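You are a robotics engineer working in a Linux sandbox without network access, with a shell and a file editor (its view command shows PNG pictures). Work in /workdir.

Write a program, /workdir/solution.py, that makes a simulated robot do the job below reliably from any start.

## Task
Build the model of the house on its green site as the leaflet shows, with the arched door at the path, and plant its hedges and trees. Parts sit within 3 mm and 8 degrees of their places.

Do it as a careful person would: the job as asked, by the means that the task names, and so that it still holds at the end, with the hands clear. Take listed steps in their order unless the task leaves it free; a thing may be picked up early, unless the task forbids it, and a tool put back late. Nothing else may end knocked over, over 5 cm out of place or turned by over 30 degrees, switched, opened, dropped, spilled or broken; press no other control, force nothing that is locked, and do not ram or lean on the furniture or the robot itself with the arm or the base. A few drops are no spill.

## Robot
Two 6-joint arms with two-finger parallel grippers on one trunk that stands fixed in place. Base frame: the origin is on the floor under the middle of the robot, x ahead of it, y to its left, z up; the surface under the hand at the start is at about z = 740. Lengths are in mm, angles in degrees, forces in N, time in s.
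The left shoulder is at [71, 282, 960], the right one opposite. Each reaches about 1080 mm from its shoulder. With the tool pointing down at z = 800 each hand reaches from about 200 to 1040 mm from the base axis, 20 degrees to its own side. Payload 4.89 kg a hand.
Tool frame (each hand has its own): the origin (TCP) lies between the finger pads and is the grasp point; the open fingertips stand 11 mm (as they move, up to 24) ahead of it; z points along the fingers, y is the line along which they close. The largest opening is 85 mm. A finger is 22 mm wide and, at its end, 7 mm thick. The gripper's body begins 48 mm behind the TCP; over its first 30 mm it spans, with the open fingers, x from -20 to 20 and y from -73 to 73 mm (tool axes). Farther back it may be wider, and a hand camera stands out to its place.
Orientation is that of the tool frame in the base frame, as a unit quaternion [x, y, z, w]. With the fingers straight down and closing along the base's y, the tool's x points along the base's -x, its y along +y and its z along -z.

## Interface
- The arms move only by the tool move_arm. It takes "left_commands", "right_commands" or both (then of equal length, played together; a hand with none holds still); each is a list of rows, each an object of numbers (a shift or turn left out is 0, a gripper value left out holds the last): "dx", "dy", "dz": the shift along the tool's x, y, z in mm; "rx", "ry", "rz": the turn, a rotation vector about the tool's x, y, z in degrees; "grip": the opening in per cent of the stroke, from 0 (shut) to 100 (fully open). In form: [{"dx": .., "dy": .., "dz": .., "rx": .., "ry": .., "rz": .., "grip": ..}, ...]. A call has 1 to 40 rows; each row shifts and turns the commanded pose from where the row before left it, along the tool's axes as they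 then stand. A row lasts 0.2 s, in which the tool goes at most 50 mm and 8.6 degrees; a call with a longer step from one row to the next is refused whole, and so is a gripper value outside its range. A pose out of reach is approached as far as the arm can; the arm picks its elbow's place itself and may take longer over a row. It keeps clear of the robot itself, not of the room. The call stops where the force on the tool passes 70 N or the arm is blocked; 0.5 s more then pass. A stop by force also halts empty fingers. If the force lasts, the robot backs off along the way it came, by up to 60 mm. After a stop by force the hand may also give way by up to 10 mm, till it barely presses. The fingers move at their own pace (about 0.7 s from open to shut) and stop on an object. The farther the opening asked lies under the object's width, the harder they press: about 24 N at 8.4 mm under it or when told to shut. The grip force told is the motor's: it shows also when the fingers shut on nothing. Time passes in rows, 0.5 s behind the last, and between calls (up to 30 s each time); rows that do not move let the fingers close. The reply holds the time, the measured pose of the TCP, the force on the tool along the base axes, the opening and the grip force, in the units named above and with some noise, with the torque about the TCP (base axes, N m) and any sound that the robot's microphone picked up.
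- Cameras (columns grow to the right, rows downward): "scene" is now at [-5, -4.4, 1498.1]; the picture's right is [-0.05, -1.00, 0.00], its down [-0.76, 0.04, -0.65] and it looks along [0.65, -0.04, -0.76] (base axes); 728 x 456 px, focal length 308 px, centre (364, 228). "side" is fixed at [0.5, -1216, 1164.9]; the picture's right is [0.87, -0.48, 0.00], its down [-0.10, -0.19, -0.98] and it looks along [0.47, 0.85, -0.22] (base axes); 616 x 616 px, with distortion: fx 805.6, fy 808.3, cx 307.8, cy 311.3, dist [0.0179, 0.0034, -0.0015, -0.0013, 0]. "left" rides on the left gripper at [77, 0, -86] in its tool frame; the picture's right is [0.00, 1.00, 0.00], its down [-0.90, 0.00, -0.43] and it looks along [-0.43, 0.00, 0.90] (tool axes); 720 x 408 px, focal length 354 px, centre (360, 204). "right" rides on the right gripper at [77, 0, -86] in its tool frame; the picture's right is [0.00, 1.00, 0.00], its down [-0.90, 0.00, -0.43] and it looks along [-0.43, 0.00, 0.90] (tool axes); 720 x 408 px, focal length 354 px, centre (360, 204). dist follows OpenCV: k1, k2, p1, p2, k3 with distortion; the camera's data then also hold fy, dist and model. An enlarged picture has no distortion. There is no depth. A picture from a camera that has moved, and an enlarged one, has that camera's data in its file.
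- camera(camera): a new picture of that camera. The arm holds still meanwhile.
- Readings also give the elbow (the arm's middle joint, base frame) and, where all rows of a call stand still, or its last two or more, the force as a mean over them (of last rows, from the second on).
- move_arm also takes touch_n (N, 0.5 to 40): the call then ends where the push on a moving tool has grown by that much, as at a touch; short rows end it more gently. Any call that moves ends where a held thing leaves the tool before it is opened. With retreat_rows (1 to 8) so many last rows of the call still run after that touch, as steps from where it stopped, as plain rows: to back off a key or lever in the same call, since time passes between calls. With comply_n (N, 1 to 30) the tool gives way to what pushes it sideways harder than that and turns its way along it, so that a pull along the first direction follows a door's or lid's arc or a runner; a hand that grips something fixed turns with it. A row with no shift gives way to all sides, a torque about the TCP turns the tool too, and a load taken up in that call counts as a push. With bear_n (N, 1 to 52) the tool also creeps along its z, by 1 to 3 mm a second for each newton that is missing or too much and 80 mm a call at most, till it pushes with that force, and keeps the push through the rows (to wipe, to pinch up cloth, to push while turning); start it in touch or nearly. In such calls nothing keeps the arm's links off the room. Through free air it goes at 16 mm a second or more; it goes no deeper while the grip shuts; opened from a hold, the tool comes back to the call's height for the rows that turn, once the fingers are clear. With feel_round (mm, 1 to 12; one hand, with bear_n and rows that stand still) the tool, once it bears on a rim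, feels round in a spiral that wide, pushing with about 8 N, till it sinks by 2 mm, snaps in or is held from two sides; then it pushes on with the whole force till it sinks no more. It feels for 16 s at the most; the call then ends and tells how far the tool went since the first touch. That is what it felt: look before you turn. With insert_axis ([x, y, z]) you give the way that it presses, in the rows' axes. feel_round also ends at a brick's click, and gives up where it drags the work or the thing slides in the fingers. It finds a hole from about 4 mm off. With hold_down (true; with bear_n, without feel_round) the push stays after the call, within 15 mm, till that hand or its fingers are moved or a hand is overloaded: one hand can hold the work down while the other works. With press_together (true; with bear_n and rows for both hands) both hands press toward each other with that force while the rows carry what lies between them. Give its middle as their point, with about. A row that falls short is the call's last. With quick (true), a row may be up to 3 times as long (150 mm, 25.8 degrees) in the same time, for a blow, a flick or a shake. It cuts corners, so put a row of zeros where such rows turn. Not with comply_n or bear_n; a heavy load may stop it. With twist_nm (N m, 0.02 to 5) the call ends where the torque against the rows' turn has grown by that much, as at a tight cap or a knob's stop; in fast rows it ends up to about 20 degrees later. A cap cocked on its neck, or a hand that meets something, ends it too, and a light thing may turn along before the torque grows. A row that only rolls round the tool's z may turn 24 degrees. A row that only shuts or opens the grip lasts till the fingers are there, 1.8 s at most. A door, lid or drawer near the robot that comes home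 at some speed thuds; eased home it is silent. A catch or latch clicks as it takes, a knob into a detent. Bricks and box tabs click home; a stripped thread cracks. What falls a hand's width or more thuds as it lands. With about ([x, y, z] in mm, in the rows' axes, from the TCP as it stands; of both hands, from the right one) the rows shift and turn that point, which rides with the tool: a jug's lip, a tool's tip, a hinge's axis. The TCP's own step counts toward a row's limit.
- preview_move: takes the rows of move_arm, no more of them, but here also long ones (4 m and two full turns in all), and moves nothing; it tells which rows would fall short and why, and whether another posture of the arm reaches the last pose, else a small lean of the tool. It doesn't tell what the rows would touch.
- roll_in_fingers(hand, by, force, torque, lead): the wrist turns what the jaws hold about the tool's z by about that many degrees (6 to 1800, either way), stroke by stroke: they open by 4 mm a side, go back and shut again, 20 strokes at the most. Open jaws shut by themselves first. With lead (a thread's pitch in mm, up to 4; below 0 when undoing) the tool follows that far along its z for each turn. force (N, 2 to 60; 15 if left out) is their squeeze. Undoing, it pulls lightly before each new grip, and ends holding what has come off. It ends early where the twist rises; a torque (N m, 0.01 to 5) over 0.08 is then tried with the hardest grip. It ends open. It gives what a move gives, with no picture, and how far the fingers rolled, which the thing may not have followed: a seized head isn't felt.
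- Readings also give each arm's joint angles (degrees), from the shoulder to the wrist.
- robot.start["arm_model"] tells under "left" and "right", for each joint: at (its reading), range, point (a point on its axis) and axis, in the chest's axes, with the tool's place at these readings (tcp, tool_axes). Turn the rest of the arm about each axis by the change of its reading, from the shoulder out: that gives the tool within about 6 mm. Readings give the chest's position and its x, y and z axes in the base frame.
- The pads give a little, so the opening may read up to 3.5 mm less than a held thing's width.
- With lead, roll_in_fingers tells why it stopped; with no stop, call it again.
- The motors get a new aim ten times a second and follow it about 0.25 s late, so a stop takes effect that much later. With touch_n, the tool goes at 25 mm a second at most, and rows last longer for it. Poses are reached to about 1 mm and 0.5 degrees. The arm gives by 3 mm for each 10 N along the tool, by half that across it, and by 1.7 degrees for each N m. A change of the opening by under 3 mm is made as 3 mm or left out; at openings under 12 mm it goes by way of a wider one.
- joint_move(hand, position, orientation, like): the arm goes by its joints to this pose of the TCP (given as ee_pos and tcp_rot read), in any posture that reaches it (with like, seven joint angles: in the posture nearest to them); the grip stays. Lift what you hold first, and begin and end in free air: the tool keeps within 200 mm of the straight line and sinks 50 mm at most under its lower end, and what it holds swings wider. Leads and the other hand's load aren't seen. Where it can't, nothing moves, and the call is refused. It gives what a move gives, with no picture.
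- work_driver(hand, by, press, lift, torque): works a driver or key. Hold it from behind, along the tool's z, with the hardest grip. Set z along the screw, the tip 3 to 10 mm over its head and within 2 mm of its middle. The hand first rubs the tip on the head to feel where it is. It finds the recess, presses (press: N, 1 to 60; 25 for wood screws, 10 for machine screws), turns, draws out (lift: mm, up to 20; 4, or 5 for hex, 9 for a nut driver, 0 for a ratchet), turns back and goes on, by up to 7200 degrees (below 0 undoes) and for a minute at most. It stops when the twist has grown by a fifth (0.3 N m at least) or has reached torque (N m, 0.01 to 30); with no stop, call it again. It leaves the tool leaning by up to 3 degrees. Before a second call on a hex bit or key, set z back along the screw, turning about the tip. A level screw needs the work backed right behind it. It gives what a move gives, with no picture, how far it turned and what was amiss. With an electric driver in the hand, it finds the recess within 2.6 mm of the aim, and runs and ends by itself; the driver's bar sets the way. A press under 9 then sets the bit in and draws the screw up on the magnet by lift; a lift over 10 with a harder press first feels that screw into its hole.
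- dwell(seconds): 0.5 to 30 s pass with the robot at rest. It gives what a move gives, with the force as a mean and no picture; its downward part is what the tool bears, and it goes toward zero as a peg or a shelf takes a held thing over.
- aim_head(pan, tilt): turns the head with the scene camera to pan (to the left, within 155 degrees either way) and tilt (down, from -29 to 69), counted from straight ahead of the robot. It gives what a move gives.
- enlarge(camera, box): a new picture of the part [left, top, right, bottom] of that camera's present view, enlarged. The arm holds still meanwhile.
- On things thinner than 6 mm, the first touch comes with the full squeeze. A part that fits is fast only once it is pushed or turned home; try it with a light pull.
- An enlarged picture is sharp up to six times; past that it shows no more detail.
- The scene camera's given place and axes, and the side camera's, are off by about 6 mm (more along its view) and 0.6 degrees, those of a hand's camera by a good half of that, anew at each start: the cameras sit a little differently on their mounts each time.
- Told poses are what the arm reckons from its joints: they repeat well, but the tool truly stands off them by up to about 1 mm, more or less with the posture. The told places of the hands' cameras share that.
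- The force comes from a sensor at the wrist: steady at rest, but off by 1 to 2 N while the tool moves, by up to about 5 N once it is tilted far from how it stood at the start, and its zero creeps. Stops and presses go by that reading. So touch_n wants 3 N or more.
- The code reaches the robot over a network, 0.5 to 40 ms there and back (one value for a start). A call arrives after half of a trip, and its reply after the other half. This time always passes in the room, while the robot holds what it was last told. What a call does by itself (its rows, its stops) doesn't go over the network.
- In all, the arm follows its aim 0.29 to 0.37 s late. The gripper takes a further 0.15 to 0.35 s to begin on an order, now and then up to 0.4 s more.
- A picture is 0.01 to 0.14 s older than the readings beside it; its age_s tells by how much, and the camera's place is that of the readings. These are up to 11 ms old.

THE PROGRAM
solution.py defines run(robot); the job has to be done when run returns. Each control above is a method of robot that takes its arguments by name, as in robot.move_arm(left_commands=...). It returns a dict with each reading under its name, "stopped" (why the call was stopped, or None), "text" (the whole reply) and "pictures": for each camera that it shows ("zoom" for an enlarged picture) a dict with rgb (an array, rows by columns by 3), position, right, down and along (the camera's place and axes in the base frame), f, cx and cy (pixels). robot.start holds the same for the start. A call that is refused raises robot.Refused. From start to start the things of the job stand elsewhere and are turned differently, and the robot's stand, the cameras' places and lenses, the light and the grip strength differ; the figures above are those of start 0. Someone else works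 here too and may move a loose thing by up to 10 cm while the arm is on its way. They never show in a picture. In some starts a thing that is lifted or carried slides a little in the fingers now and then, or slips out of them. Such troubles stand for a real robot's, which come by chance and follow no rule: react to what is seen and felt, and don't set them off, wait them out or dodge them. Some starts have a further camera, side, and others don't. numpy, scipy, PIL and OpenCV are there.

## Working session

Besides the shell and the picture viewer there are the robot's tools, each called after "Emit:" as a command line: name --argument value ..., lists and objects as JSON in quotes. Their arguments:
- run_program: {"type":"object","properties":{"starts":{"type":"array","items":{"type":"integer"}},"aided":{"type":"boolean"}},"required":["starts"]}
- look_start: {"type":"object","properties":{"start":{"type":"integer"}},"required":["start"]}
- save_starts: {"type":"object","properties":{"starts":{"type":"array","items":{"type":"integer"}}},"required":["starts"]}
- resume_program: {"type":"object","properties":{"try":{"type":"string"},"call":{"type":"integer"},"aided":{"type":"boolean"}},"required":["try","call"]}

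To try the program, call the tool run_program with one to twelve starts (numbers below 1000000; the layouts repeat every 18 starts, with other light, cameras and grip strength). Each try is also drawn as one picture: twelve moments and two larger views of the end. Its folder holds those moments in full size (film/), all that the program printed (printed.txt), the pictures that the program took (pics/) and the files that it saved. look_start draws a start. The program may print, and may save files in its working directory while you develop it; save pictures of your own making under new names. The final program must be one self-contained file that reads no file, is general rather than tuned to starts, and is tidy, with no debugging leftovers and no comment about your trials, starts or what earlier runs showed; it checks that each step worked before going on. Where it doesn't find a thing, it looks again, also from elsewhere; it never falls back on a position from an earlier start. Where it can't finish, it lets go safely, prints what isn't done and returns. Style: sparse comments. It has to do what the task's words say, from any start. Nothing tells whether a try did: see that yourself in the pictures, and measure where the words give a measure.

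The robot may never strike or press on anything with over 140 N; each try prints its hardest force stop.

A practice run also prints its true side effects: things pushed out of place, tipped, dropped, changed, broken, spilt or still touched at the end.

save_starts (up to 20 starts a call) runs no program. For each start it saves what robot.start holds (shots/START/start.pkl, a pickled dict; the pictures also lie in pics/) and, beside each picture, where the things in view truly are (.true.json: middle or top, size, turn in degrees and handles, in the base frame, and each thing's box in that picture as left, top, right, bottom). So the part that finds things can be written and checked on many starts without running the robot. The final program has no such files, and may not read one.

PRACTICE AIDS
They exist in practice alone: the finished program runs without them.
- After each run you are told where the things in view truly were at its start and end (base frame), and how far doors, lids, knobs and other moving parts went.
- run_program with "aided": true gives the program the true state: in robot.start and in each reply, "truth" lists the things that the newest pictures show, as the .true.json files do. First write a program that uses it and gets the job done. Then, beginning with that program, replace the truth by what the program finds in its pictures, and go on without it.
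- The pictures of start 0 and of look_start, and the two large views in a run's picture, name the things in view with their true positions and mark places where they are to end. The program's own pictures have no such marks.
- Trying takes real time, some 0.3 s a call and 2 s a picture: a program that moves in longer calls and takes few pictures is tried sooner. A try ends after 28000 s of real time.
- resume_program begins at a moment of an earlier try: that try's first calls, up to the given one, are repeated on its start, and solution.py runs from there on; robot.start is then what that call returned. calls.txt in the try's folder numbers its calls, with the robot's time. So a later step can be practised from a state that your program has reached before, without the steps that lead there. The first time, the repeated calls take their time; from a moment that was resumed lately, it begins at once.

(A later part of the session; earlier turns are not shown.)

```bash
cd /workdir && sed -n 395,436p src/a_core.py; cat src/b_parts.py src/c_find.py
```

```text
        def measure():
            shade, light, spreads = map(np.array, PAINTS[paint])
            bright = self.tones[..., 2]
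            lit = np.clip((bright - shade[2]) / (light[2] - shade[2]), 0, 1)[..., None]
            off = (self.tones[..., :2] - self.mount.white - shade[:2] - lit * (light - shade)[:2]) / spreads
            misfit = (off ** 2).sum(-1) + ((bright - np.clip(bright, shade[2] - 0.35, light[2] + 0.65)) / 0.2) ** 2
            return (1 / (1 + (misfit / 2) ** 2)).astype(np.float32)
        return self.cached((paint, *self.mount.white), measure)

    @property
    def ridges(self):
        """For eight directions: how clear an edge facing that way lies within a pixel."""
        def measure():
            gx, gy = (cv2.Sobel(self.smooth, -1, *d, scale=1 / 8) for d in ((1, 0), (0, 1)))
            xx, yy, xy = (cv2.GaussianBlur(a.sum(-1), (0, 0), 0.7) for a in (gx * gx, gy * gy, gx * gy))
            facing = np.arctan2(2 * xy, xx - yy) / 2
            strength = np.hypot(2 * xy, xx - yy) ** 0.5
            clear = np.clip((strength - 1.3 * self.grain) / (1.5 * self.grain + 0.025 * self.smooth.max(-1)), 0, 1)
            return np.stack([cv2.dilate(clear * np.cos(facing - k * np.pi / 8) ** 8, np.ones((3, 3))) for k in range(8)]).astype(np.float32)
        return self.cached('ridges', measure)

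    def scale(self, point):
        """Pixels to the millimetre at a point."""
        return self.f / max(1.0, (point - self.eye) @ self.world[:3, 2])

    def shrunk(self, by):
        steps = int(round(2 * np.log2(max(by, 1))))

        def make():
            small, factor = copy.copy(self), 2 ** (-steps / 2)
            small.rgb = cv2.resize(self.rgb, None, fx=factor, fy=factor, interpolation=cv2.INTER_AREA)
            small.f, small.centre, small.cache = self.f * factor, self.centre * factor, {'grain': max(0.5, self.grain * 0.8)}
            return small
        return self.cached(steps, make) if steps else self

    def near(self, point, scale):
        """The picture with no more than so many pixels to the millimetre at a point."""
        return self.shrunk(self.scale(point) / scale)

    def shows(self, body):
        return self.inside(self.project(body.middle), -body.shape.radius * self.scale(body.middle) / 2)



# ---------------------------------------------------------------- the parts

class Kind:
    """A sort of part, with its origin in the middle of its foot and z up.

    order: how many turns about z look alike (0: round); rests: the directions that can point down;
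    pinches: (point, closing axis, width, cost); depth: how far it goes in; flips: the axes of half turns
    that are easily overlooked; foot: the size of a square-edged foot.
    """

    def __init__(self, name, shape, order, rests, pinches, depth, flips=(), foot=None):
        self.name, self.shape, self.order, self.depth, self.foot = name, shape, order, depth, foot
        self.rests = [unit(r) for r in rests]
        self.pinches = [(np.array(p, float), axis, width, cost) for p, axis, width, cost in pinches]
        self.alike = [turn(Z, a) for a in np.arange(0, 360, 360 / (order or 24))]
        self.twins = [shift(shape.middle) @ turn(axis, 180) @ shift(-shape.middle) for axis in flips]

    @cached_property
    def any_way(self):
        """Directions all round that can point down, without those that look alike."""
        out = []
        for polar in range(0, 76 if self.shape.radius > 90 else 181, 15):
            count = int(23.9 * np.sin(np.radians(polar)) / self.order) + 1 if self.order else 1
            out += [apply(turn(Z, 360 * k / count / max(1, self.order)) @ turn(Y, -polar), -Z) for k in range(count)]
        return out

    def nearest(self, T, to):
        """Of the poses that look like T, the one that is turned most like another."""
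        if self.order:
            return min((T @ S for S in self.alike), key=lambda A: gap(A, to)[1])
        return placed(align(to[:3, 2], T[:3, 2]) @ to, T[:3, 3])

    def miss(self, T, goal):
        """How far, in mm and degrees, the part at T is from the goal."""
        up = shift(self.shape.middle * Z)
        return gap(self.nearest(T, goal) @ up, goal @ up)


class Part(Body):
    def __init__(self, kind, T):
        super().__init__(kind.shape, T)
        self.kind = kind


def wall(name, length, height, colour, panes=(), arches=(), depth=8):
    end, aside = length / 2 - 13, min(30, length / 2 - 12)
    pinches = [((u, 0, height - 13), Y, 6, min(abs(u) / 4, 8)) for u in sorted({0, -15, 15, -end, end})]
    pinches += [((u, 0, z), Y, 6, 10) for u, z in ((-end, height / 2), (end, height / 2), (-aside, 13), (aside, 13))]
    pinches += [((u, 0, height / 2), Z, height, 10) for u in (-aside, 0, aside)]
    pinches += [((0, 0, z), X, length, 12) for z in (12, height - 12) if length < 75]
    rests, flips = ([-Z, Y, -Y], (X, Y, Z)) if arches else ([-Z, Y], (X,))
    return Kind(name, wall_shape(length, height, colour, panes, arches), 1 if arches else 2, rests, pinches, depth, flips, (length, 6))


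def tree(name, colour, crown, pinches, lying):
    return Kind(name, tree_shape(crown, colour), 0, [-Z, lying], pinches, 11)


SITE = Kind('site', site_shape(), 1, [-Z], [], 0, [Z])
EASEL = Kind('leaflet', easel_shape(), 1, [-Z], [], 0)
PARTITION = wall('partition', 60, 58, 'tan', [(-8, 8, 9, 46)])
STONE = wall('stone wall', 140, 66, 'stone', [(-46, -24, 30, 50), (24, 46, 30, 50)])
ARCHED = wall('arched wall', 140, 66, 'white', arches=[(-41, -19, 21, 56.5), (10, 38, 9, 58.5)])
TALL_GLAZED = wall('tall glazed wall', 95, 66, 'blue', glazing((12, 47), (51, 60)))
SHORT_WHITE = wall('short white wall', 95, 66, 'white', [(-15, 15, 28, 52)])
LONG_SLATTED = wall('long slatted wall', 140, 54, 'rust', depth=7.3)
LOW_GLAZED = wall('low glazed wall', 95, 54, 'blue', glazing((18, 36), (40, 48)), depth=7.3)
SHORT_SLATTED = wall('short slatted wall', 95, 54, 'rust', depth=7.3)
STAIRS = Kind('staircase', stairs_shape(), 1, [-Z, Y, -Y, X, (-7, 0, 8)],
              [((10, 0, 32), Y, 22, 0), ((8, 0, 22), Y, 22, 1), ((-10, 0, 10), Y, 22, 8), ((18, 0, 10), Y, 22, 8),
               ((0, 0, 6), X, 56, 12), ((23, 0, 27.5), Z, 55, 12)], 6, (Z, Z - X))
COLUMN = Kind('column', column_shape(), 0, [-Z, X, Z], [((0, 0, 60), Y, 14, 0), ((0, 0, 40), Y, 10, 2), ((0, 0, 13), Y, 14, 8)], 11, [X])
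CANOPY = Kind('canopy floor', canopy_shape(), 1, [-Z], [((-12, 0, 37), Y, 22, 0), ((-12, 0, 37), X, 34, 3)], 5.3, [Z])
ROOF = Kind('roof', roof_shape(), 1, [-Z], [((0, 0, 24), X, 28, 0), ((0, 0, 24), Y, 36, 0)], 5.2, [Z])
CHIMNEY = Kind('chimney', chimney_shape(), 4, [-Z, X], [((0, 0, 29), Y, 18, 0), ((0, 0, 7), Y, 18, 8)], 7.5, [X])
HEDGE = Kind('hedge', hedge_shape(), 2, [-Z, (1, 0, -3), Y, Z],
             [((u, 0, 14), Y, 16, abs(u) / 3) for u in (0, -12, 12, -22, 22)] + [((0, 0, 14), X, 70, 10)]
             + [((u, 0, 12), Z, 24, 8) for u in (-22, 22)], 6, [X], (70, 16))
ROUND_TREE = tree('round tree', 'crown', [(31, 5), (41.5, 16.9), (52, 19.5), (62, 18.5), (70.5, 12.1), (74, 2)],
                  [((0, 0, 53), Y, 39, 0)], (0.945, 0, -0.33))
BALL = Shape().lathe([(20.5 * np.sin(t), 20.5 * np.cos(t)) for t in np.linspace(-1.4, 1.4, 6)])
CYPRESS = tree('cypress', 'leaf', [(17.5, 2.5), (31, 10.85), (51, 10.9), (75, 6.9), (92, 1)], [((0, 0, 46), Y, 22, 0)], X)

# The leaflet's order: the kind, what it stands on, and its place there (x, y, height of the rim, turn).
LEAFLET = [
    (PARTITION, None, (0, -18, 0, 0)), (STAIRS, None, (0, 38, 0, 0)),
    (STONE, None, (51, 0, 0, 90)), (ARCHED, None, (-51, 0, 0, -90)),
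    (TALL_GLAZED, None, (0, -67, 0, 0)), (SHORT_WHITE, None, (0, 67, 0, 0)),
    (COLUMN, None, (-84, -60, 0, 0)), (COLUMN, None, (-84, 60, 0, 0)),
    (CANOPY, None, (0, 0, 58, 0)),
    (LONG_SLATTED, CANOPY, (51, 0, 15.5, 90)), (LONG_SLATTED, CANOPY, (-51, 0, 15.5, 90)),
    (LOW_GLAZED, CANOPY, (0, -67, 15.5, 0)), (SHORT_SLATTED, CANOPY, (0, 67, 15.5, 0)),
    (ROOF, CANOPY, (0, 0, 62.2, 0)), (CHIMNEY, ROOF, (27.8, 45.9, 15, 0)),
    (CYPRESS, None, (-45, -122, 0, 0)), (ROUND_TREE, None, (35, 112, 0, 0)), (ROUND_TREE, None, (40, -122, 0, 0)),
    (HEDGE, None, (-127, 75, 0, 90)), (HEDGE, None, (-127, -100, 0, 90)),
]


# ---------------------------------------------------------------- finding things

def stiff(body, frame, deviations):
    """The stiffness for a fit in which the body strays by so much along and about a frame's axes."""
    A = adjoint(inv(frame) @ body.world) / np.array(deviations, float)[:, None]
    return A.T @ A


def loose(body, deviations):
    """The stiffness for a fit in which the body's middle strays by so much along and about the base axes."""
    return stiff(body, shift(body.middle), deviations)


def facing(normals):
    return np.round(np.arctan2(normals[:, 1], normals[:, 0]) * 8 / np.pi).astype(int) % 8


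def scan(view, body, spots, others=()):
    """How well the body matches the picture with its middle moved to each of the pixel spots."""
    _, uv, normals, _ = view.outline(body, others, 3.0, 0)
    dots, paints = view.skin(body, others)
    if len(uv) < 6:
        return np.zeros(len(spots))
    moves = np.round(spots - view.project(body.middle)).astype(np.int32)

    def mean(maps, points, layers):
        some = slice(None, None, len(points) // 70 + 1)
        u, v = (points[some, k].astype(np.int32) + moves[:, k, None] for k in (0, 1))
        seen = (u >= 0) & (v >= 0) & (u < view.size[0]) & (v < view.size[1])
        return (np.take(maps, (layers[some] * view.size[1] + v) * view.size[0] + u, mode='clip') * seen).mean(1)

    score = mean(view.ridges, uv, facing(normals))
    for paint in set(paints):
        mine = dots[paints == paint]
        score += 0.6 * len(mine) / len(dots) * mean(view.likeness(paint), mine, np.zeros(len(mine), int))
    return score


def coarse(view, body):
    return view.near(body.middle, 32 / body.shape.radius)


def moved_to(view, body, spot):
    ray = view.rays(spot)
    return shift(view.eye + ray * view.f / view.scale(body.middle) - body.middle) @ body.world


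def slide(view, body, within, others=()):
    """The pose to which the body has to slide across the picture, by so many mm at most, to match it best."""
    view = coarse(view, body)
    reach = int(within * view.scale(body.middle)) + 1
    moves = np.mgrid[-reach:reach + 1, -reach:reach + 1].reshape(2, -1).T
    spots = view.project(body.middle) + moves
    score = scan(view, body, spots, others) - 0.06 * np.linalg.norm(moves, axis=1) / reach
    return moved_to(view, body, spots[score.argmax()])


class Match:
    """How well a body agrees with pictures: the shares of its edges and colours that are there, and the edge length seen."""

    def __init__(self, body, views, others=()):
        edges, colours, self.length = [np.zeros(0)], [np.zeros(0)], 0.0
        for view in views:
            view = view.near(body.middle, 1.6)
            _, uv, normals, _ = view.outline(body, others, 2.5, 0)
            edges.append(view.ridges[facing(normals), uv[:, 1].astype(int), uv[:, 0].astype(int)])
            self.length = max(self.length, 2.5 * len(uv) / view.scale(body.middle))
            dots, paints = view.skin(body, others)
            for paint in set(paints):
                colours.append(view.sample(view.likeness(paint), dots[paints == paint]))
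        edges, colours = np.concatenate(edges), np.concatenate(colours)
        self.edges = edges.mean() if len(edges) > 8 else 0.0
        self.colours = colours.mean() if len(colours) > 2 else 0.5
        self.quality = 0.7 * self.edges + 0.3 * self.colours - max(0, 0.45 - self.colours)

    @property
    def evidence(self):
        return (self.quality - 0.5) * self.length ** 0.5


def refine(body, views, others=(), deviations=(6, 6, 1.5, 2, 2, 8)):
    """Fits a free-standing body to the pictures, coarsely first."""
    views = [v for v in views if v.shows(body)]
    stiffness = {body: loose(body, deviations)}
    fit([(coarse(v, body), body) for v in views], stiffness, others, (3,), 3.0)
    fit([(v.near(body.middle, 2), body) for v in views], stiffness, others, (4, 2.5))
    return Match(body, views, others)


def resting(view, shape, R, spot, floor, bodies=()):
    """The pose, turned by R and seen at the spot, in which the shape lies on the floor level or on a broad body."""
    rise = -apply(R, shape.hull - shape.middle)[:, 2].min()
    point = view.ground(spot, floor + rise)
    if bodies:
        points = view.ground(spot, floor + rise + np.arange(170, -15, -2.0)[:, None])
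        under = hidden(points - Z * rise, point + Z * 1e5, [body for body in bodies if body.shape.radius > 90], 0)
        point = points[under.argmax()] if under.any() else point
    return placed(R, point - apply(R, shape.middle))


def search(view, kind, downs, floor, bodies, region, most=10):
    """Likely poses of a kind in a picture, with one of some directions down; region tells for points whether it may be there."""
    shape, anyhow, centre = kind.shape, downs is kind.any_way, view.ground(view.size / 2, floor)
    view = view.near(centre, (24 if anyhow else 32) / shape.radius)
    spots = np.mgrid[1:view.size[0]:2, 1:view.size[1]:2].reshape(2, -1).T
    points = view.ground(spots, floor + 25)
    size = max(3, int(shape.radius * view.scale(centre)))
    colour = view.likeness(shape.colour).copy()
    for body in bodies:
        if body.shape.colour == shape.colour:
            cv2.fillConvexPoly(colour, cv2.convexHull(view.project(apply(body.world, body.shape.hull)).astype(np.int32)), 0.1)
    colour = cv2.blur(colour, (size, size))[spots[:, 1], spots[:, 0]]
    busy = cv2.blur(view.ridges.max(0), (2 * size, 2 * size))[spots[:, 1], spots[:, 0]]
    promise = np.where(region(points) & (colour > 0.12), colour * np.minimum(busy, 0.4), 0)
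    promise[hidden(points, view.eye, view.covers)] = 0
    cell, found = np.inf if anyhow else max(0.07 * view.f, 0.6 * size), []
    for _ in range(8):
        if promise.max() < 0.03:
            break
        anchor = spots[promise.argmax()]
        near = np.abs(spots - anchor).max(1) <= cell
        some = spots[np.argsort(-promise * near)[:min(1200, np.count_nonzero(promise * near))]]
        promise[near] = 0
        for down in downs:
            upright = abs(down[2]) > 0.99
            for yaw in np.arange(0, 360 / kind.order if upright else 360, 9 if anyhow else 7.5) if kind.order or not upright else [0]:
                R = turn(Z, yaw) @ align(down, -Z)
                score = scan(view, Body(shape, resting(view, shape, R, anchor, floor)), some)
                found.append((score.max(), R, anchor, some[score.argmax()]))
    poses = []
    for _, R, anchor, spot in sorted(found, key=lambda f: -f[0])[:40 * most]:
        R = align(view.rays(anchor), view.rays(spot)) @ R if anyhow else R
        if len(poses) < most and all(np.abs(spot - s).max() > size / 3 or kind.miss(R, Q)[1] > 25 for Q, s in poses):
            poses.append((R, spot))
    return [resting(view, shape, R, spot, floor, bodies) for R, spot in poses]


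def lined_up(body, view, views):
    """The match and the pose of the body where, along its ray of one view, the other views agree best."""
    ray = view.eye - body.middle
    moves = np.arange(-60, 120, 2.5)[:, None] * unit(ray)
    smalls = [coarse(other, body) for other in views if other is not view]
    score = sum(scan(small, body, small.project(body.middle + moves)) for small in smalls)
    return score.max(), shift(moves[score.argmax()]) @ body.world


def settled(kind, poses, views, others, deviations=(6, 6, 4, 8, 8, 8), doubt=None):
    """The poses fitted to the pictures, as (match, part) pairs with the most telling first."""
    pairs = []
    for T in poses:
        part = Part(kind, T)
        match = refine(part, views, others, deviations)
        match.quality -= doubt(part, others) if doubt else 0
        pairs.append((match, part))
    return sorted(pairs, key=lambda pair: -pair[0].evidence)


def lead(first, second, views, others):
    """By how much the pictures favour one of two poses, going by the edges in which they differ."""
    total = 0.0
    for view in views:
        view = view.near(first.middle, 3)
        marks = [view.outline(body, others, 2.5, 0, FAINT)[1:3] for body in (first, second)]
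        trees = [cKDTree(np.c_[uv, 3 * (n[:, 0] ** 2 - n[:, 1] ** 2), 6 * n[:, 0] * n[:, 1]]) for uv, n in marks]
        for sign, (uv, normals), mine, theirs in zip((1, -1), marks, trees, trees[::-1]):
            own = theirs.query(mine.data)[0] > 2.5
            if theirs.n and own.any():
                total += sign * (np.exp(-view.steps(uv[own], normals[own], 2)[0] ** 2 / 2).max(1) - 0.45).sum()
    return total


def trunk_ways(T, views, others):
    """Poses of a round tree at T, turned about its crown to where the pictures show a trunk."""
    k, centre = np.arange(2500) + 0.5, apply(T, Z * 53)
    z = 1 - k / 1250
    ways = np.c_[np.cos(2.39996 * k) * np.sqrt(1 - z * z), np.sin(2.39996 * k) * np.sqrt(1 - z * z), z]
    points, score = centre - ways * np.arange(25, 52, 5)[:, None, None], 0
    for view in views:
        view = view.near(centre, 1.2)
        uv = view.project(points)
        normals = np.broadcast_to(unit(uv[-1] - uv[0]) @ [[0, 1], [-1, 0]], uv.shape).reshape(-1, 2)
        uv, hit = uv.reshape(-1, 2), 0
        for side in (-1, 1):
            u, v = np.clip(uv + side * 3.5 * view.scale(centre) * normals, 0, view.size - 1).astype(int).T
            hit = hit + view.ridges[facing(normals), v, u] / 3
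        seen = view.inside(uv) & ~hidden(points.reshape(-1, 3), view.eye, [Body(BALL, shift(centre)), *others, *view.covers])
        score += ((hit + view.sample(view.likeness('bark'), uv) / 3 - 0.4) * seen).reshape(len(points), -1).sum(0)
    poses = [shift(centre) @ align(T[:3, 2], way) @ shift(-centre) @ T for way in ways[np.argsort(-score)[:40]]]
    return distinct(ROUND_TREE.shape, poses, 12, 3)


def best_twin(match, part, views, others, doubt=None):
    """Of a fitted part and the poses that are easily taken for it, the one that the pictures bear out best."""
    kind = part.kind
    for _ in range(2):
        first = part
        poses = trunk_ways(part.T, views, others) if kind is ROUND_TREE else [part.T @ twin for twin in kind.twins]
        for rival_match, rival in settled(kind, poses, views, others, (4, 4, 4, 5, 5, 5), doubt):
            if rival_match.quality > match.quality - 0.12 and lead(rival, part, views, others) > 3 + 10 * (part.T[2, 2] - rival.T[2, 2]):
                match, part = rival_match, rival
        if part is first:
            break
    return match, part


def slipped(views, body, tool, rolls, others, most=5):
    """The poses that match the pictures best among those that a held body can slide or swing to between the pads."""
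    moves = corners(np.arange(-18, 19, 2), (0,), np.arange(-18, 19, 2)) - 10 * unit(tool[2, :3] * (1, 0, 1))
    moves, pivot = moves @ tool[:3, :3].T, tool @ shift(0, 0, 10)
    views, found = [view.near(body.middle, 1.2) for view in views], []
    usual = 20 + sum(len(view.outline(body, others, 4.0, 0)[0]) for view in views)
    for swing, roll in itertools.product(range(-36, 37, 3), rolls):
        T = pivot @ turn(Y, swing) @ turn(X, roll) @ inv(pivot) @ body.world
        seen = []
        for view in views:
            points, _, normals, _ = view.outline(Body(body.shape, T), others, 4.0, 0)
            uv = view.project(apply(T, points) + moves[:, None])
            u, v = np.clip(uv, 0, view.size - 1).astype(int).transpose(2, 0, 1)
            seen.append(np.where(view.inside(uv), view.ridges[facing(normals), v, u], 0.45))
        seen = np.hstack(seen)
        score = (seen - 0.45).sum(1) / usual - np.linalg.norm(moves, axis=1) / 500 - np.hypot(swing, roll) / 600
        found += [(score[k], shift(moves[k]) @ T) for k in np.argsort(-score)[:8]]
    return distinct(body.shape, [T for _, T in sorted(found, key=lambda pair: -pair[0])], 4.5, most)


def distinct(shape, poses, by, most):
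    """The first few of the poses that lie more than so many mm apart."""
    out = []
    for T in poses:
        if len(out) < most and all(apart(shape, T, other) > by for other in out):
            out.append(T)
    return out


def apart(shape, A, B):
    return np.linalg.norm(apply(A, shape.hull) - apply(B, shape.hull), axis=1).max()


def hits(body, views, others):
    """For each visible edge point of the body: how exactly it lies on an edge of the pictures, from 0 to 1."""
    out = [np.zeros(4)]
    for view in views:
        view = view.near(body.middle, 2.6)
        _, uv, normals, _ = view.outline(body, others, 2.5, 0)
        if len(uv):
            clear = view.ridges[facing(normals), uv[:, 1].astype(int), uv[:, 0].astype(int)]
            out.append((np.exp(-view.steps(uv, normals, 2)[0] ** 2 / 2).max(1) + clear) / 2)
    return np.concatenate(out)
```

```bash
cd /workdir && cat src/d_arms.py src/e_plan.py
```

```text
# ---------------------------------------------------------------- the arms

class Trouble(Exception):
    """A step did not go as it should."""


class Dropped(Trouble):
    def __init__(self, part):
        super().__init__('it slipped out of the fingers')
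        self.part = part


def between(A, B, s, spin=0.0):
    """The pose a share s of the way from A to B; spin adds whole turns about the tool's z."""
    lean = align(A[:3, 2], B[:3, 2])
    roll = heading(A[:3, :3].T @ lean[:3, :3].T @ B[:3, 0])
    T = untwist(twist(lean) * s) @ A @ turn(Z, (roll + spin) * s)
    return placed(T, A[:3, 3] + s * (B[:3, 3] - A[:3, 3]))


def line(A, B, step=45.0, swing=7.5, spin=0.0):
    far, turned = gap(A, B)
    if spin:
        turned = 360 - turned + 2 * angle(A[:3, 2], B[:3, 2])
    count = int(max(far / step, turned / swing)) + 1
    return [between(A, B, (k + 1) / count, spin) for k in range(count)]


@lru_cache(None)
def link(length, radius):
    return Shape().solid([apply(turn(Z, a), (radius, 0, z)) for a in range(0, 360, 45) for z in (-radius, length + radius)])


class Arm:
    def __init__(self, robot, side):
        self.robot, self.side = robot, side
        self.read(robot.start)
        self.aim = self.pose
        model = robot.start['arm_model'][side]
        chest = np.array(robot.start['chest axes'], float)
        self.live = [k for k, (low, high) in enumerate(model['range']) if high > low]
        self.limits = np.array(model['range'], float)[self.live]
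        self.points = np.array(model['point'], float)[self.live] @ chest + robot.start['chest position']
        self.axes = unit(np.array(model['axis'], float)[self.live] @ chest)
        self.zero, self.zero_pose = self.joints, self.pose
        self.outward = np.sign(self.points[0, 1])
        self.home = shift(self.points[0] + [290, 270 * self.outward, 110]) @ DOWN
        self.load = self.hold = None  # the part in the fingers, and the tool's pose on it

    def read(self, reply):
        self.reply = reply
        self.pose = shift(reply[self.side + '_ee_pos'])
        self.pose[:3, :3] = Rotation.from_quat(reply[self.side + '_tcp_rot']).as_matrix()
        self.force = np.array(reply[self.side + '_force'], float)
        self.width = reply[self.side + '_gripper_width']

    @property
    def joints(self):
        return np.array(self.reply[self.side + '_joint angles'], float)[self.live]

    def forward(self, joints):
        T, points, axes = np.eye(4), [], []
        for point, axis, change in zip(self.points, self.axes, joints - self.zero):
            points.append(apply(T, point))
            axes.append(T[:3, :3] @ axis)
            step = turn(axis, change)
            T = T @ placed(step, point - step[:3, :3] @ point)
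        return T @ self.zero_pose, np.array(points), np.array(axes)

    def bodies(self, grow=0.0):
        _, points, axes = self.forward(self.joints)
        elbow = points[2] + axes[2] * (axes[2] @ (points[1] - points[2]))
        points = [points[1], elbow, *points[2:]]
        links = [Body(link(round(np.linalg.norm(b - a)), radius), placed(align(Z, b - a), a))
                 for a, b, radius in zip(points, points[1:], (65, 75, 55, 55, 55))]
        return links + [Body(gripper(round(self.width), grow), self.pose)]

    def trace(self, joints, poses, margin):
        """The joint angles at the end of a run of poses, or None where the arm cannot follow; the last joint is unbounded."""
        for goal in poses:
            for _ in range(12):
                T, points, axes = self.forward(joints)
                miss = np.r_[(goal[:3, 3] - T[:3, 3]) / 300, np.radians(twist(goal @ inv(T))[3:])]
                if np.abs(miss).max() < 0.002:
                    break
                J = np.c_[np.cross(axes, T[:3, 3] - points) / 300, axes].T
                joints = joints + np.degrees(np.clip(np.linalg.solve(J.T @ J + 1e-4 * np.eye(6), J.T @ miss), -0.4, 0.4))
            else:
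                return None
            room = np.minimum(joints - self.limits[:, 0], self.limits[:, 1] - joints)
            if room[:-1].min() < margin or np.linalg.norm(np.cross(axes[3], axes[5])) < 0.3:
                return None
        return joints

    def reaches(self, T, obstacles=()):
        """Whether the tool can work at T, with the wrist clear of the obstacles."""
        joints = self.trace(self.zero, line(self.zero_pose, T, 250, 60), 14)
        if joints is None or abs((joints[-1] + 180) % 360 - 180) > self.limits[-1, 1] - 7:
            return False
        _, points, _ = self.forward(joints)
        wrist = np.vstack([np.linspace(a, b, 4) for a, b in zip(points[2:], points[3:])])
        return all(body.shape.distance(apply(inv(body.world), wrist), 70) >= 70 for body in obstacles)

    def way(self, start, joints, goal, step=45.0):
        """Poses from start to goal that keep the wrist within its stops, and the joint angles at the end."""
        roll = heading(start[:3, :3].T @ align(goal[:3, 2], start[:3, 2])[:3, :3] @ goal[:3, 0])
        for spin in (0, -360 * np.sign(roll)):
            poses = line(start, goal, step, spin=spin)
            end = self.trace(joints, poses[3::4] + poses[-1:], 6)
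            if end is not None and abs(end[-1]) < self.limits[-1, 1] - 1:
                return poses, end
        raise Trouble('out of reach')

    def send(self, poses, rest=0, **options):
        """Runs through the poses, one a row; tells whether the arm got to the end."""
        rows = []
        for A, B in zip([self.aim] + poses, poses):
            rows.append(dict(zip(('dx', 'dy', 'dz', 'rx', 'ry', 'rz'), twist(inv(A) @ B).tolist())))
        rows += [{}] * rest
        for k in range(0, len(rows), 40):
            self.read(self.robot.move_arm(**{self.side + '_commands': rows[k:k + 40]}, **options))
            self.aim = (poses[:k + 40] or [self.aim])[-1]
            far, turned = gap(self.pose, self.aim)
            why = self.reply['stopped'] or ''
            short = bool(why) or far > 6 or turned > 3
            if short:
                self.aim = self.pose
            if self.load:
                self.load.T = self.pose @ inv(self.hold)
                if self.width < 2 or 'left the tool' in why:
                    part, self.load = self.load, None
                    raise Dropped(part)
            if 'passed its limit' in why:
                raise Trouble('the hand ran into something')
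            if short:
                return False
        return True

    def go(self, *goals, step=45.0):
        """Moves through free air, with a pause at each goal, and takes out the drift of the aim."""
        poses, joints, start = [], self.joints, self.aim
        for goal in goals:
            if max(gap(start, goal)) > 0.2:
                more, joints = self.way(start, joints, goal, step)
                poses, start = poses + more + [goal] * 2, goal
        if not self.send(poses):
            raise Trouble('stopped on the way')
        self.aim = between(self.aim, self.pose, 0.75)

    def feel(self, goal, force=5.0, step=4.0):
        """Moves straight toward a pose; tells whether something was touched first."""
        return not self.send(line(self.aim, goal, step, 2), touch_n=force)

    def grip(self, opening):
        self.read(self.robot.move_arm(**{self.side + '_commands': [{'grip': float(np.clip(opening / 0.85, 0, 100))}, {}]}))


class Eye:
    """A camera, on a hand or on the head."""

    def __init__(self, robot, arm=None):
        self.robot, self.arm, self.name = robot, arm, arm.side if arm else 'scene'
        self.mount, self.play = Mount(), (0.8, 0.2) if arm else (0.3, 0.03)
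        self.lens = View(robot.start['pictures'][self.name], self.mount)
        self.parked = None  # how the camera stands off its told pose while the arm is parked

    @property
    def view(self):
        """The camera's geometry as it stands now."""
        if self.arm:
            self.lens.slack.T = self.arm.pose @ CAMERA
        return self.lens

    def whole(self, covers):
        picture = self.robot.camera(camera=self.name)['pictures'][self.name]
        self.lens = View(picture, self.mount)
        return View(picture, self.mount, covers, self.play)

    def closeup(self, point, width, covers):
        view = self.view
        half = view.size / 2 * np.clip(width * view.scale(point) / view.size[0], 1 / 6, 1)
        middle = np.clip(view.project(point), half, view.size - half)
        box = np.r_[middle - half, middle + half].round(1).tolist()
        view = View(self.robot.enlarge(camera=self.name, box=box)['pictures']['zoom'], self.mount, covers, self.play)
        if self.parked is not None and gap(self.arm.pose, self.arm.home)[0] < 10:
            view.slack.anchor = view.slack.T = view.slack.T @ self.parked
            view.play = view.play / 2
        return view


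def looking_at(point, far, yaw, pitch):
    """The tool pose whose camera looks at a point, toward yaw and by pitch off the vertical."""
    T = turn(Z, yaw) @ turn(Y, 25.5 - pitch) @ DOWN
    return placed(T, point - apply(T @ CAMERA, Z * far))


# ---------------------------------------------------------------- choosing a grip

Grip = namedtuple('Grip', 'T width cost family')
Stance = namedtuple('Stance', 'cost T opening')
Plan = namedtuple('Plan', 'cost arm grip stance')

MOST_TILT = 62
STANDOFF = 60


@lru_cache(None)
def grips(kind):
    """Every tool pose, in the part's frame, that pinches it; deep grips cost least."""
    out, body = [], [Body(kind.shape)]
    choices = itertools.product(kind.pinches, (1, -1) if kind.order == 1 else (1,), range(-180, 180, 15))
    for family, ((point, axis, width, cost), flip, lean) in enumerate(choices):
        z, R = apply(turn(axis, lean), X if axis is Z else -Z), np.eye(4)
        R[:3, :3] = np.c_[np.cross(axis * flip, z), axis * flip, z]
        for reach, shallow in ((14, 0), (10, 1), (7, 2.5), (4.5, 4.5), (1.7, 7)):
            T = placed(R, point + z * (reach - tip(width)))
            if clearance(gripper(width + 5), T, body, 2) > 1:
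                out.append(Grip(T, width, cost + shallow, family))
    return out


def tilt(T):
    return angle(T[:3, 2], -Z)


def backed(T, by=STANDOFF):
    return T @ shift(0, 0, -by)


def room(T, width, opening, bodies):
    """The least gap round the hand as it comes to T open, shuts there and lifts."""
    least = clearance(gripper(width), T, bodies, 6)
    for pose in [backed(T, d) for d in (0, 20, 40, STANDOFF)] + [shift(0, 0, d) @ T for d in (20, 50) if tilt(T) > 5]:
        if least > 0.6:
            least = clearance(gripper(opening), pose, bodies, least)
    return least


def postures(kind, T):
    """The poses that look like T; a round part is first rolled so that its y lies level."""
    if not kind.order and abs(T[2, 2]) < 0.995:
        T = T @ turn(Z, heading(T[2, :2]))
    return [T @ S for S in kind.alike]


class Spot:
    """A pose at which a part is taken or set down, among obstacles.

    margins: how much wider than the part the fingers may open there; extra: a further cost of (arm, hold, width, tool pose).
    """

    def __init__(self, kind, T, bodies, margins, extra=None):
        self.kind, self.poses, self.bodies, self.margins, self.extra = kind, postures(kind, T), bodies, margins, extra

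    def lean(self, hold):
        """The least cost of the tool's tilt."""
        least = np.degrees(np.arccos(np.clip(max(-T[2, :3] @ hold[:3, 2] for T in self.poses), -1, 1)))
        return (least / 15) ** 2 if least < MOST_TILT else np.inf

    def stance(self, arm, hold, width, budget, facing_way):
        """The cheapest tool pose to work at with a hold, and the opening to use there."""
        def effort(T):
            return (tilt(T) / 15) ** 2 + angle(T[:3, 0], facing_way) * np.linalg.norm(facing_way) / 300

        best = None
        for T in sorted((pose @ hold for pose in self.poses), key=effort):
            if effort(T) >= budget:
                break
            if tilt(T) > MOST_TILT:
                continue
            free, opening = 0.6, None
            for margin in self.margins:
                wide = min(85, width + margin)
                least = min(room(T, width, wide, self.bodies), (wide - width) * 0.6)
                if least < free:
                    break
                free, opening = least + 0.01, wide
            cost = effort(T) + (6 - free) ** 2 / 3
            if opening and cost < budget and all(arm.reaches(P, self.bodies) for P in (T, shift(0, 0, 50) @ backed(T))):
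                cost += self.extra(arm, hold, width, T) if self.extra else 0
                if cost < budget:
                    best, budget = Stance(cost - 0.3, T, opening), cost - 0.3
        return best

    def plans(self, arm, facing_way, most=14):
        """The cheapest grips that an arm can use here, no two of a family."""
        found = {}
        for grip in sorted(grips(self.kind), key=lambda grip: grip.cost + self.lean(grip.T)):
            if len(found) < most and grip.family not in found and self.lean(grip.T) < np.inf:
                if stance := self.stance(arm, grip.T, grip.width, 60, facing_way):
                    found[grip.family] = Plan(grip.cost + stance.cost + strain(arm, stance.T), arm, grip, stance)
        return sorted(found.values(), key=lambda plan: plan.cost)


def strain(arm, T):
    return np.linalg.norm(T[:3, 3] - arm.points[0]) / 100


def direct_plan(arms, start, goal):
    """The best arm and grip to take a part from one spot to another."""
    options = []
    for grip, arm in itertools.product(grips(start.kind), arms):
        base, later = grip.cost + strain(arm, start.poses[0]), goal.lean(grip.T)
        options.append((base + start.lean(grip.T) + later, base, later, arm, grip))
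    best = Plan(65, None, None, None)
    for bound, base, later, arm, grip in sorted(options, key=lambda option: option[0]):
        if bound >= best.cost:
            break
        pick = start.stance(arm, grip.T, grip.width, best.cost - base - later, 3 * arm.aim[:3, 0])
        place = pick and goal.stance(arm, grip.T, grip.width, best.cost - base - pick.cost, -X)
        if place:
            best = Plan(base + pick.cost + place.cost, arm, grip, pick)
    return best if best.arm else None


def meeting(shape, hands, points, bodies):
    """The lowest pose of a part at which two hands, given as (arm, hold, opening), can both hold it."""
    a, b = (hold[:3, 2] for _, hold, _ in hands)
    R = align(a - b, -Y * hands[0][0].outward)
    down = apply(R, a + b + 0.01 * hands[0][1][:3, 0])
    R = turn(Y, 180 - np.degrees(np.arctan2(down[0], down[2]))) @ R
    turns = [turn(Z, yaw) @ turn(Y, lean) @ turn(X, roll) @ R for lean in (0, -30, 30, -60, 90, -90, 180) for yaw in (0, 25, -25) for roll in (0, 20, -20)]
    middle = points.mean(0)

    def reached(T, obstacles):
        return all(tilt(T @ hold) < 100 and arm.reaches(backed(T @ hold, d), obstacles) for arm, hold, _ in hands for d in (0, STANDOFF))
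    turns = list(itertools.islice((Q for Q in turns if reached(placed(Q, middle), ())), 4))
    for point, Q in itertools.product(points, turns):
        T = placed(Q, point - apply(Q, shape.middle))
        tools = [(gripper(opening), backed(T @ hold, d)) for _, hold, opening in hands for d in (0, STANDOFF)]
        if all(clearance(body, pose, bodies, 18) >= 18 for body, pose in [(shape, T)] + tools) and reached(T, bodies):
            return T


def relay(giver, hold, width, offers, kind, points, bodies):
    """The cheapest of the other arm's plans whose grip it can take from the giver; its stance is that of the meeting."""
    def clear(moving, opening, still, shut):
        return all(clearance(gripper(opening), backed(moving, d), [Body(gripper(shut), still)], 6) >= 6 for d in (0, 20, 40, STANDOFF))

    tries = 0
    for offer, S in itertools.product(offers, kind.alike):
        take, opening, letting = S @ offer.grip.T, min(85, offer.grip.width + 16), min(85, width + 12)
        if tries < 3 and angle(take[:3, 2], hold[:3, 2]) > 55 and clear(take, opening, hold, width) and clear(hold, letting, take, offer.grip.width):
            tries += 1
            T = meeting(kind.shape, [(giver, hold, letting), (offer.arm, take, opening)], points, bodies)
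            if T is not None:
                return Plan(offer.cost, offer.arm, offer.grip._replace(T=take), Stance(0, T @ take, opening))


def corner_first(kind, end, side, deep, along, across, pitch, roll):
    """A square foot's pose over its socket, pivoting about one corner that is so deep in and so far past the rim's corner."""
    corner = np.multiply((*kind.foot, 0), (end, side, 0)) / 2
    return shift(corner + (end * along, side * across, kind.depth)) @ turn(Y, end * pitch) @ turn(X, -side * roll) @ shift(-corner - Z * deep)
```

```bash
cd /workdir && cat src/f_bench.py
```

```text
# ---------------------------------------------------------------- the bench: what is where

TABLE_HEIGHT = 740
SURE = 0.7
LEEWAY = 25  # under a carried part, which may slide in the fingers


class Bench:
    """The robot's picture of the table, and its ways to bring that up to date."""

    def __init__(self, robot):
        self.robot = robot
        self.arms = [Arm(robot, 'left'), Arm(robot, 'right')]
        self.head = Eye(robot)
        self.eyes = {arm: Eye(robot, arm) for arm in self.arms}
        self.site = Part(SITE, np.eye(4))
        self.tray = Body(tray_shape(), parent=self.site)
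        self.table = Body(Shape().solid(corners((-450, 550), (-900, 900), (TABLE - 30, TABLE))), parent=self.site)
        self.easel = Part(EASEL, np.eye(4))
        self.parts, self.lost, self.mistakes = [], [], []

    def at(self, *point):
        return apply(self.site.T, point)

    def things(self, but=None):
        return [body for body in (self.site, self.tray, self.table, self.easel, *self.parts) if body is not but]

    def covers(self):
        return [body for arm in self.arms for body in arm.bodies(3.0)]

    def other(self, arm):
        return self.arms[arm is self.arms[0]]

    def travel(self, arm, goal):
        """Takes the hand and its load to a pose, no higher than it must to pass over everything."""
        shapes = [(gripper(round(arm.width)), np.eye(4))]
        if arm.load:
            shapes += [(arm.load.shape, inv(arm.hold))]
        bodies, start = self.things(arm.load) + self.other(arm).bodies()[-2:], arm.aim
        need = min(LEEWAY if arm.load else 16, 3 + gap(start, goal)[0] / 3 + gap(start, goal)[1])
        for share, top in itertools.product((0, 0.3), min(start[2, 3], goal[2, 3]) + np.arange(0, 330, 15)):
            stops = [(start, 60), (between(start, goal, share), 330), (between(start, goal, 1 - share), 330), (goal, 60)]
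            route = [shift(0, 0, np.clip(top - T[2, 3], 0, most)) @ T for T, most in (stops if share else stops[1:3])]
            try:
                poses, joints = route[:1], arm.way(start, arm.joints, route[0])[1]
                for A, B in zip(route, route[1:]):
                    more, joints = arm.way(A, joints, B, 20)
                    poses += more
            except Trouble:
                continue
            if all(clearance(shape, T @ offset, bodies, need) >= need for T in poses for shape, offset in shapes):
                return arm.go(*route, goal, step=35 if arm.load else 45)
        raise Trouble('there is no free way')

    def park(self, arm):
        """Takes a hand to the side, from where its camera watches the site."""
        if gap(arm.aim, arm.home)[0] > 5:
            self.travel(arm, arm.home)
        if arm.width < 80 and not arm.load:
            arm.grip(85)

    def register(self, views):
        """Lines the pictures up with the site."""
        for view, (scale, reaches) in itertools.product(views, ((1.0, (4, 2.5)), (2.6, (2.5,)))):
            small = view.near(view.ground(view.size / 2, self.at(0, 0, 0)[2]), scale)
            fit([(small, self.site), (small, self.tray)], {view.slack: view.play}, self.things(), reaches)
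        return views

    def views_of(self, point, width, arm=None, own=True):
        """Close pictures of a point from the head, from the parked hand and from the working hand."""
        covers, views = self.covers(), []
        for eye in [self.head] + [self.eyes[a] for a in self.arms if a is not arm]:
            if eye.view.inside(eye.view.project(point), 10):
                views.append(eye.closeup(point, width, covers))
        if arm and own:
            views.append(self.eyes[arm].whole(covers))
        return self.register(views)

    def find_site(self):
        pan, tilt_down = self.robot.start['head pan, tilt']
        for aside in (0, 25, -25):
            if aside:
                self.robot.aim_head(pan=pan + aside, tilt=tilt_down)
            view = self.head.whole(self.covers())
            poses = search(view, SITE, [-Z], TABLE_HEIGHT + BOARD - TABLE, (), lambda p: np.hypot(*p.T[:2]) < 1200, 6)
            for _, site in settled(SITE, poses, [view], (), (20, 20, 3, 0.5, 0.5, 5))[:2]:
                near = self.head.closeup(site.middle, 560, view.covers)
                match, site = settled(SITE, [site.T, site.T @ SITE.twins[0]], [near], (), (20, 20, 3, 0.5, 0.5, 5))[0]
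                if match.quality > SURE:
                    self.site.T = placed(turn(Z, heading(site.T[:3, 0])), site.T[:3, 3])
                    return near
        raise Trouble('the site is not to be seen')

    def find_easel(self):
        view = self.head.closeup(self.at(170, 0, 80), 900, self.covers())
        poses = search(view, EASEL, [-Z], self.at(0, 0, TABLE)[2], (), lambda p: apply(inv(self.site.T), p)[:, 0] > 90, 5)
        guess = self.site.T @ shift(100, 0, TABLE)
        poses += [slide(view, Body(EASEL.shape, guess @ turn(Z, a)), 120) for a in range(-15, 16, 5)]
        match, easel = settled(EASEL, poses, [view], [self.site], (30, 30, 1, 0.5, 0.5, 8))[0]
        self.easel.T = easel.T if match.edges > 0.6 else guess

    def sight(self, view):
        """Moves a picture's camera freely till the site fits; tells what share of its edges do."""
        told, tried = view.slack.anchor, []
        view.slack.T, view.slack.anchor = told, None
        for T in (told, self.site.T @ inv(slide(view, self.site, 35)) @ told):
            view.slack.T = T
            for scale, reaches in ((0.5, (6, 4, 2.5)), (2.6, (4, 2.5))):
                result = fit([(view.near(self.site.middle, scale), self.site)], {view.slack: (10, 10, 15, 2, 2, 2)}, (), reaches)
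            tried.append((result.share(), view.slack.T))
        (share, view.slack.T), view.slack.anchor = max(tried, key=lambda pair: pair[0]), told
        return share

    def calibrate(self):
        """Finds the site, and how each camera truly sits, from views of the site from many sides."""
        for arm in self.arms:
            arm.go(shift(0, 0, max(0, arm.home[2, 3] - arm.aim[2, 3])) @ arm.aim, arm.home)
        views = [self.find_site()]
        self.find_easel()
        for arm in self.arms:
            for yaw, pitch in ((-90, 32), (-20, 48), (-20, 12), (60, 25)):
                poses = (looking_at(self.site.middle, 310, (s * yaw - 50 + 50 * s) * arm.outward, pitch) for s in np.linspace(1, 0, 11))
                pose = next((T for T in poses if arm.reaches(T) and clearance(gripper(85), T, self.things(), 20) >= 20), None)
                if pose is not None:
                    self.travel(arm, pose)
                    views.append(self.eyes[arm].whole(self.covers()))
            arm.home = looking_at(self.at(-20, 0, 40), 620, -72 * arm.outward, 58)
            self.park(arm)
        for _ in range(2):
            shares = [self.sight(view) for view in views]
            good = [view for view, share in zip(views, shares) if share > 0.85 * max(shares)]
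            free = {self.site: (20, 20, 20, 0.02, 0.02, 3), **{view.slack: view.play / 2 for view in good}}
            free.update({view.mount: (4, 4, 6, 0.5, 0.5, 0.5) for view in good})
            fit([(view, self.site) for view in good], free, (), (2.5, 2.5))
        for eye in (self.head, *self.eyes.values()):
            tones = []
            for view in (view for view in good if view.mount is eye.mount):
                uv, paints = view.skin(self.site)
                tones.append(view.sample(view.tones, uv[paints == 'white']))
            if not tones:
                raise Trouble('a camera does not show the site')
            eye.mount.white = np.median(np.vstack(tones), 0)[:2]
        pairs = [(view, body) for view in self.overview() for body in (self.site, self.tray)]
        fit(pairs, {self.head.mount: (4, 4, 6, 0.5, 0.5, 0.5)}, self.things(), (5, 3, 2.5))
        for eye in self.eyes.values():
            view = eye.closeup(self.site.middle, 620, self.covers())
            self.sight(view)
            self.register([view])
            eye.parked = inv(view.slack.anchor) @ view.slack.T

    def overview(self):
        return [self.head.closeup(self.at(-115, y, 0), 620, self.covers()) for y in (290, 0, -310)]

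    def slots(self, kind):
        """The poses of a kind in the stands and racks."""
        if kind.foot:
            spots = [(x, y, -19, a) for x, y, length in STANDS if length == kind.foot[0] for a in (-90, 90)[:3 - kind.order]]
        else:
            spots = [(x, y, -18.2, 0) for x, y in (COLUMN_HOLES if kind is COLUMN else RACK_HOLES)] * (not kind.order)
        return [self.site.T @ shift(x, y, z) @ turn(Z, a) for x, y, z, a in spots]

    def doubt(self, part, others):
        """How unlikely a pose is because the part would stick in other things or float, or was seen there in error before."""
        kind = part.kind
        socketed = any(kind.miss(part.T, T)[0] < 5 for T in self.slots(kind))
        parts = [body for body in others if body in self.parts and not (socketed and body.kind in (CANOPY, ROOF))]
        free = 0 if socketed else clearance(part.shape, part.T, others, 25)
        known = any(other.kind is kind and max(kind.miss(other.T, part.T)) < 10 for other in self.mistakes)
        return 0.25 * (clearance(part.shape, part.T, parts, 0) < -2.6) + 0.02 * max(0, -free - 2) + 0.015 * max(0, free - 4) + 0.1 * known

    def on_table(self, points):
        x, y, _ = apply(inv(self.site.T), points).T
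        behind = apply(inv(self.easel.T), points)
        return (np.abs(x + 60) < 320) & (np.abs(y) < 640) & ((behind[:, 0] < 30) | (np.abs(behind[:, 1]) > 215))

    def look_for(self, kind, views, searched, region, ways, bar):
        """Takes note of the missing parts of a kind that the pictures show well enough; ways lists sets of directions down."""
        others, poses, floor = self.things(), [], self.at(0, 0, BOARD)[2]
        for view, downs in itertools.product(searched, ways):
            if downs is kind.any_way:
                found = [lined_up(Body(kind.shape, T), view, views) for T in search(view, kind, downs, floor, others, region, 25)]
                poses += [T for _, T in sorted(found, key=lambda pair: -pair[0])[:8]]
            else:
                poses += search(view, kind, downs, floor, others, region, 5)
        poses = [kind.nearest(part.T, np.eye(4)) for _, part in settled(kind, poses, views, others, doubt=self.doubt)]
        for match, part in settled(kind, distinct(kind.shape, poses, 5, 8), views, others, doubt=self.doubt):
            if self.missing(kind) and match.quality > bar - 0.1 and self.doubt(part, self.things()) < 0.2:
                match, part = best_twin(match, part, views, self.things(), self.doubt)
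                if match.quality > bar and match.edges > SURE:
                    self.parts.append(part)

    def missing(self, kind):
        return sum(step[0] is kind for step in LEAFLET) - sum(part.kind is kind for part in self.parts)

    def covered(self, part):
        """Whether the part is built in, under others."""
        return False

    def survey(self, hands):
        """Looks over the table: forgets the parts that are no longer where they were and finds those not known."""
        for arm in self.arms:
            self.park(arm)
        views = self.overview()
        for arm in self.arms if hands else ():
            for x, y in ((-130, 40), (-90, 320)):
                self.travel(arm, looking_at(self.at(x, y * arm.outward, BOARD), 400, 0, 20))
                views.append(self.eyes[arm].whole(self.covers()))
            self.park(arm)
        self.register(views)
        for part in [part for part in self.parts if not self.covered(part)]:
            match = settled(part.kind, [part.T], views, self.things(part), (1, 1, 1, 1, 1, 1))[0][0]
            if match.length > 60 and match.quality < SURE - 0.08:
                self.lose(part)
        kinds = sorted(dict.fromkeys(step[0] for step in LEAFLET), key=lambda kind: -kind.shape.radius)
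        slots = [Part(kind, T) for kind in kinds for T in self.slots(kind)]
        for x in sorted({round(part.T[0, 3]) for part in slots}):
            row = [pair for part in slots if round(part.T[0, 3]) == x and self.missing(part.kind)
                   for pair in settled(part.kind, [part.T], views, self.things(), (0.5, 0.5, 0.3, 1, 1, 0.3))]
            for match, part in sorted(row, key=lambda pair: -pair[0].quality):
                if self.missing(part.kind) and match.quality - self.doubt(part, self.things()) > SURE + 0.06:
                    self.parts.append(part)
        for usual, kind in itertools.product((True, False), kinds):
            if self.missing(kind):
                self.look_for(kind, views, views, self.on_table, [kind.rests[:2] if usual else kind.rests], SURE + (0.12 if usual else 0.05))

    def lose(self, part):
        self.parts.remove(part)
        self.lost.append(part)

    def hunt(self, kind, point):
        """Looks from several sides for a part that may lie any way up near a point."""
        point = np.r_[point[:2], self.at(0, 0, 0)[2]]
        for arm in self.arms:
            self.park(arm)
        views = self.views_of(point, 480)
        arm = min(self.arms, key=lambda arm: strain(arm, shift(point)))
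        for choices in ([(0, 8), (0, 20), (0, 35)], [(yaw * arm.outward, 35) for yaw in (-90, 90, -45)]):
            pose = next((T for T in (looking_at(point, 380, *choice) for choice in choices) if arm.reaches(T, self.things())), None)
            if pose is not None:
                self.travel(arm, pose)
                views += self.register([self.eyes[arm].whole(self.covers())])
        self.park(arm)

        def nearby(points):
            return np.linalg.norm((points - point)[:, :2], axis=1) < 190
        self.look_for(kind, views, views[:1] + views[-2:], nearby, [kind.rests], SURE + 0.16)
        if self.missing(kind):
            self.look_for(kind, views, views[:1] + views[-2:], nearby, [kind.rests, kind.any_way], SURE + 0.02)

    def inspect(self, part, arm):
        """Measures a loose part from close by, and follows it if it has been moved a little."""
        kind, others = part.kind, self.things(part)
        views = self.views_of(part.middle, 330, arm)
        poses = [part.T] + [slide(view, part, within, others) for view in (views[0], views[-1]) for within in (14, 110)]
        for by in (2, 1000):
            pairs = settled(kind, distinct(part.shape, poses, by, 5), views, others, (4, 4, 4, 5, 5, 5), self.doubt)
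            poses = [fitted.T for _, fitted in pairs]
        match, best = best_twin(*pairs[0], views, others, self.doubt)
        if match.quality < SURE + (-0.04 if np.linalg.norm(best.middle - part.middle) < 5 else 0.06):
            self.lose(part)
            raise Trouble('it is not where it was')
        part.T = kind.nearest(best.T, part.T)

    def measure(self, part, poses, frame, deviations, support, views):
        """Fits a part, and what it is to stand on, to close pictures; the first of the poses is the likeliest."""
        others, tried = self.things(part), []
        for T in poses:
            body = Body(part.shape, T)
            for scale, reaches in ((1.0, (3,)), (2.6, (4, 2.5))):
                fit([(view.near(body.middle, scale), body) for view in views], {body: stiff(body, frame, deviations)}, others, reaches)
            tried.append((hits(body, views, others) - 0.45, body.T))
        most = max(len(found) for found, _ in tried)
        _, T = max(tried, key=lambda pair: pair[0].sum() / most - min(0.03, apart(part.shape, pair[1], poses[0]) / 150))
        part.T = part.kind.nearest(T, poses[0])
        free = {part: stiff(part, frame, deviations), **{view.slack: view.play for view in views}}
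        if support is not self.site:
            free[support] = (1.5, 1.5, 0.7, 0.3, 0.3, 1)
        for reaches in ((4,), (2.5,)):
            pairs = [(view.near(part.middle, 2.6), body) for view in views for body in {part, self.site, support}]
            fit(pairs, free, self.things(), reaches)
        return Match(part, views, others)

    def measure_load(self, arm, support, hoped=()):
        """Finds out how the part sits in the fingers."""
        part = arm.load
        part.T = arm.pose @ inv(arm.hold)
        views = self.views_of(apply(part.T, Z * 15), 300, arm)
        rolls, deviations = ((0,), (3, 0.8, 3, 0.5, 3, 0.5)) if part.kind.order else ((-4, 0, 4), (3, 0.8, 3, 3, 3, 3))
        moved = slipped(views, part, arm.pose, rolls, self.things(part))
        poses = [part.T, *hoped, *moved] + (trunk_ways(moved[0], views, self.things(part)) if part.kind is ROUND_TREE else [])
        if self.measure(part, poses, arm.pose, deviations, support, views).edges < 0.55:
            raise Trouble('it cannot be made out in the hand')
        arm.hold = inv(part.T) @ arm.pose
```

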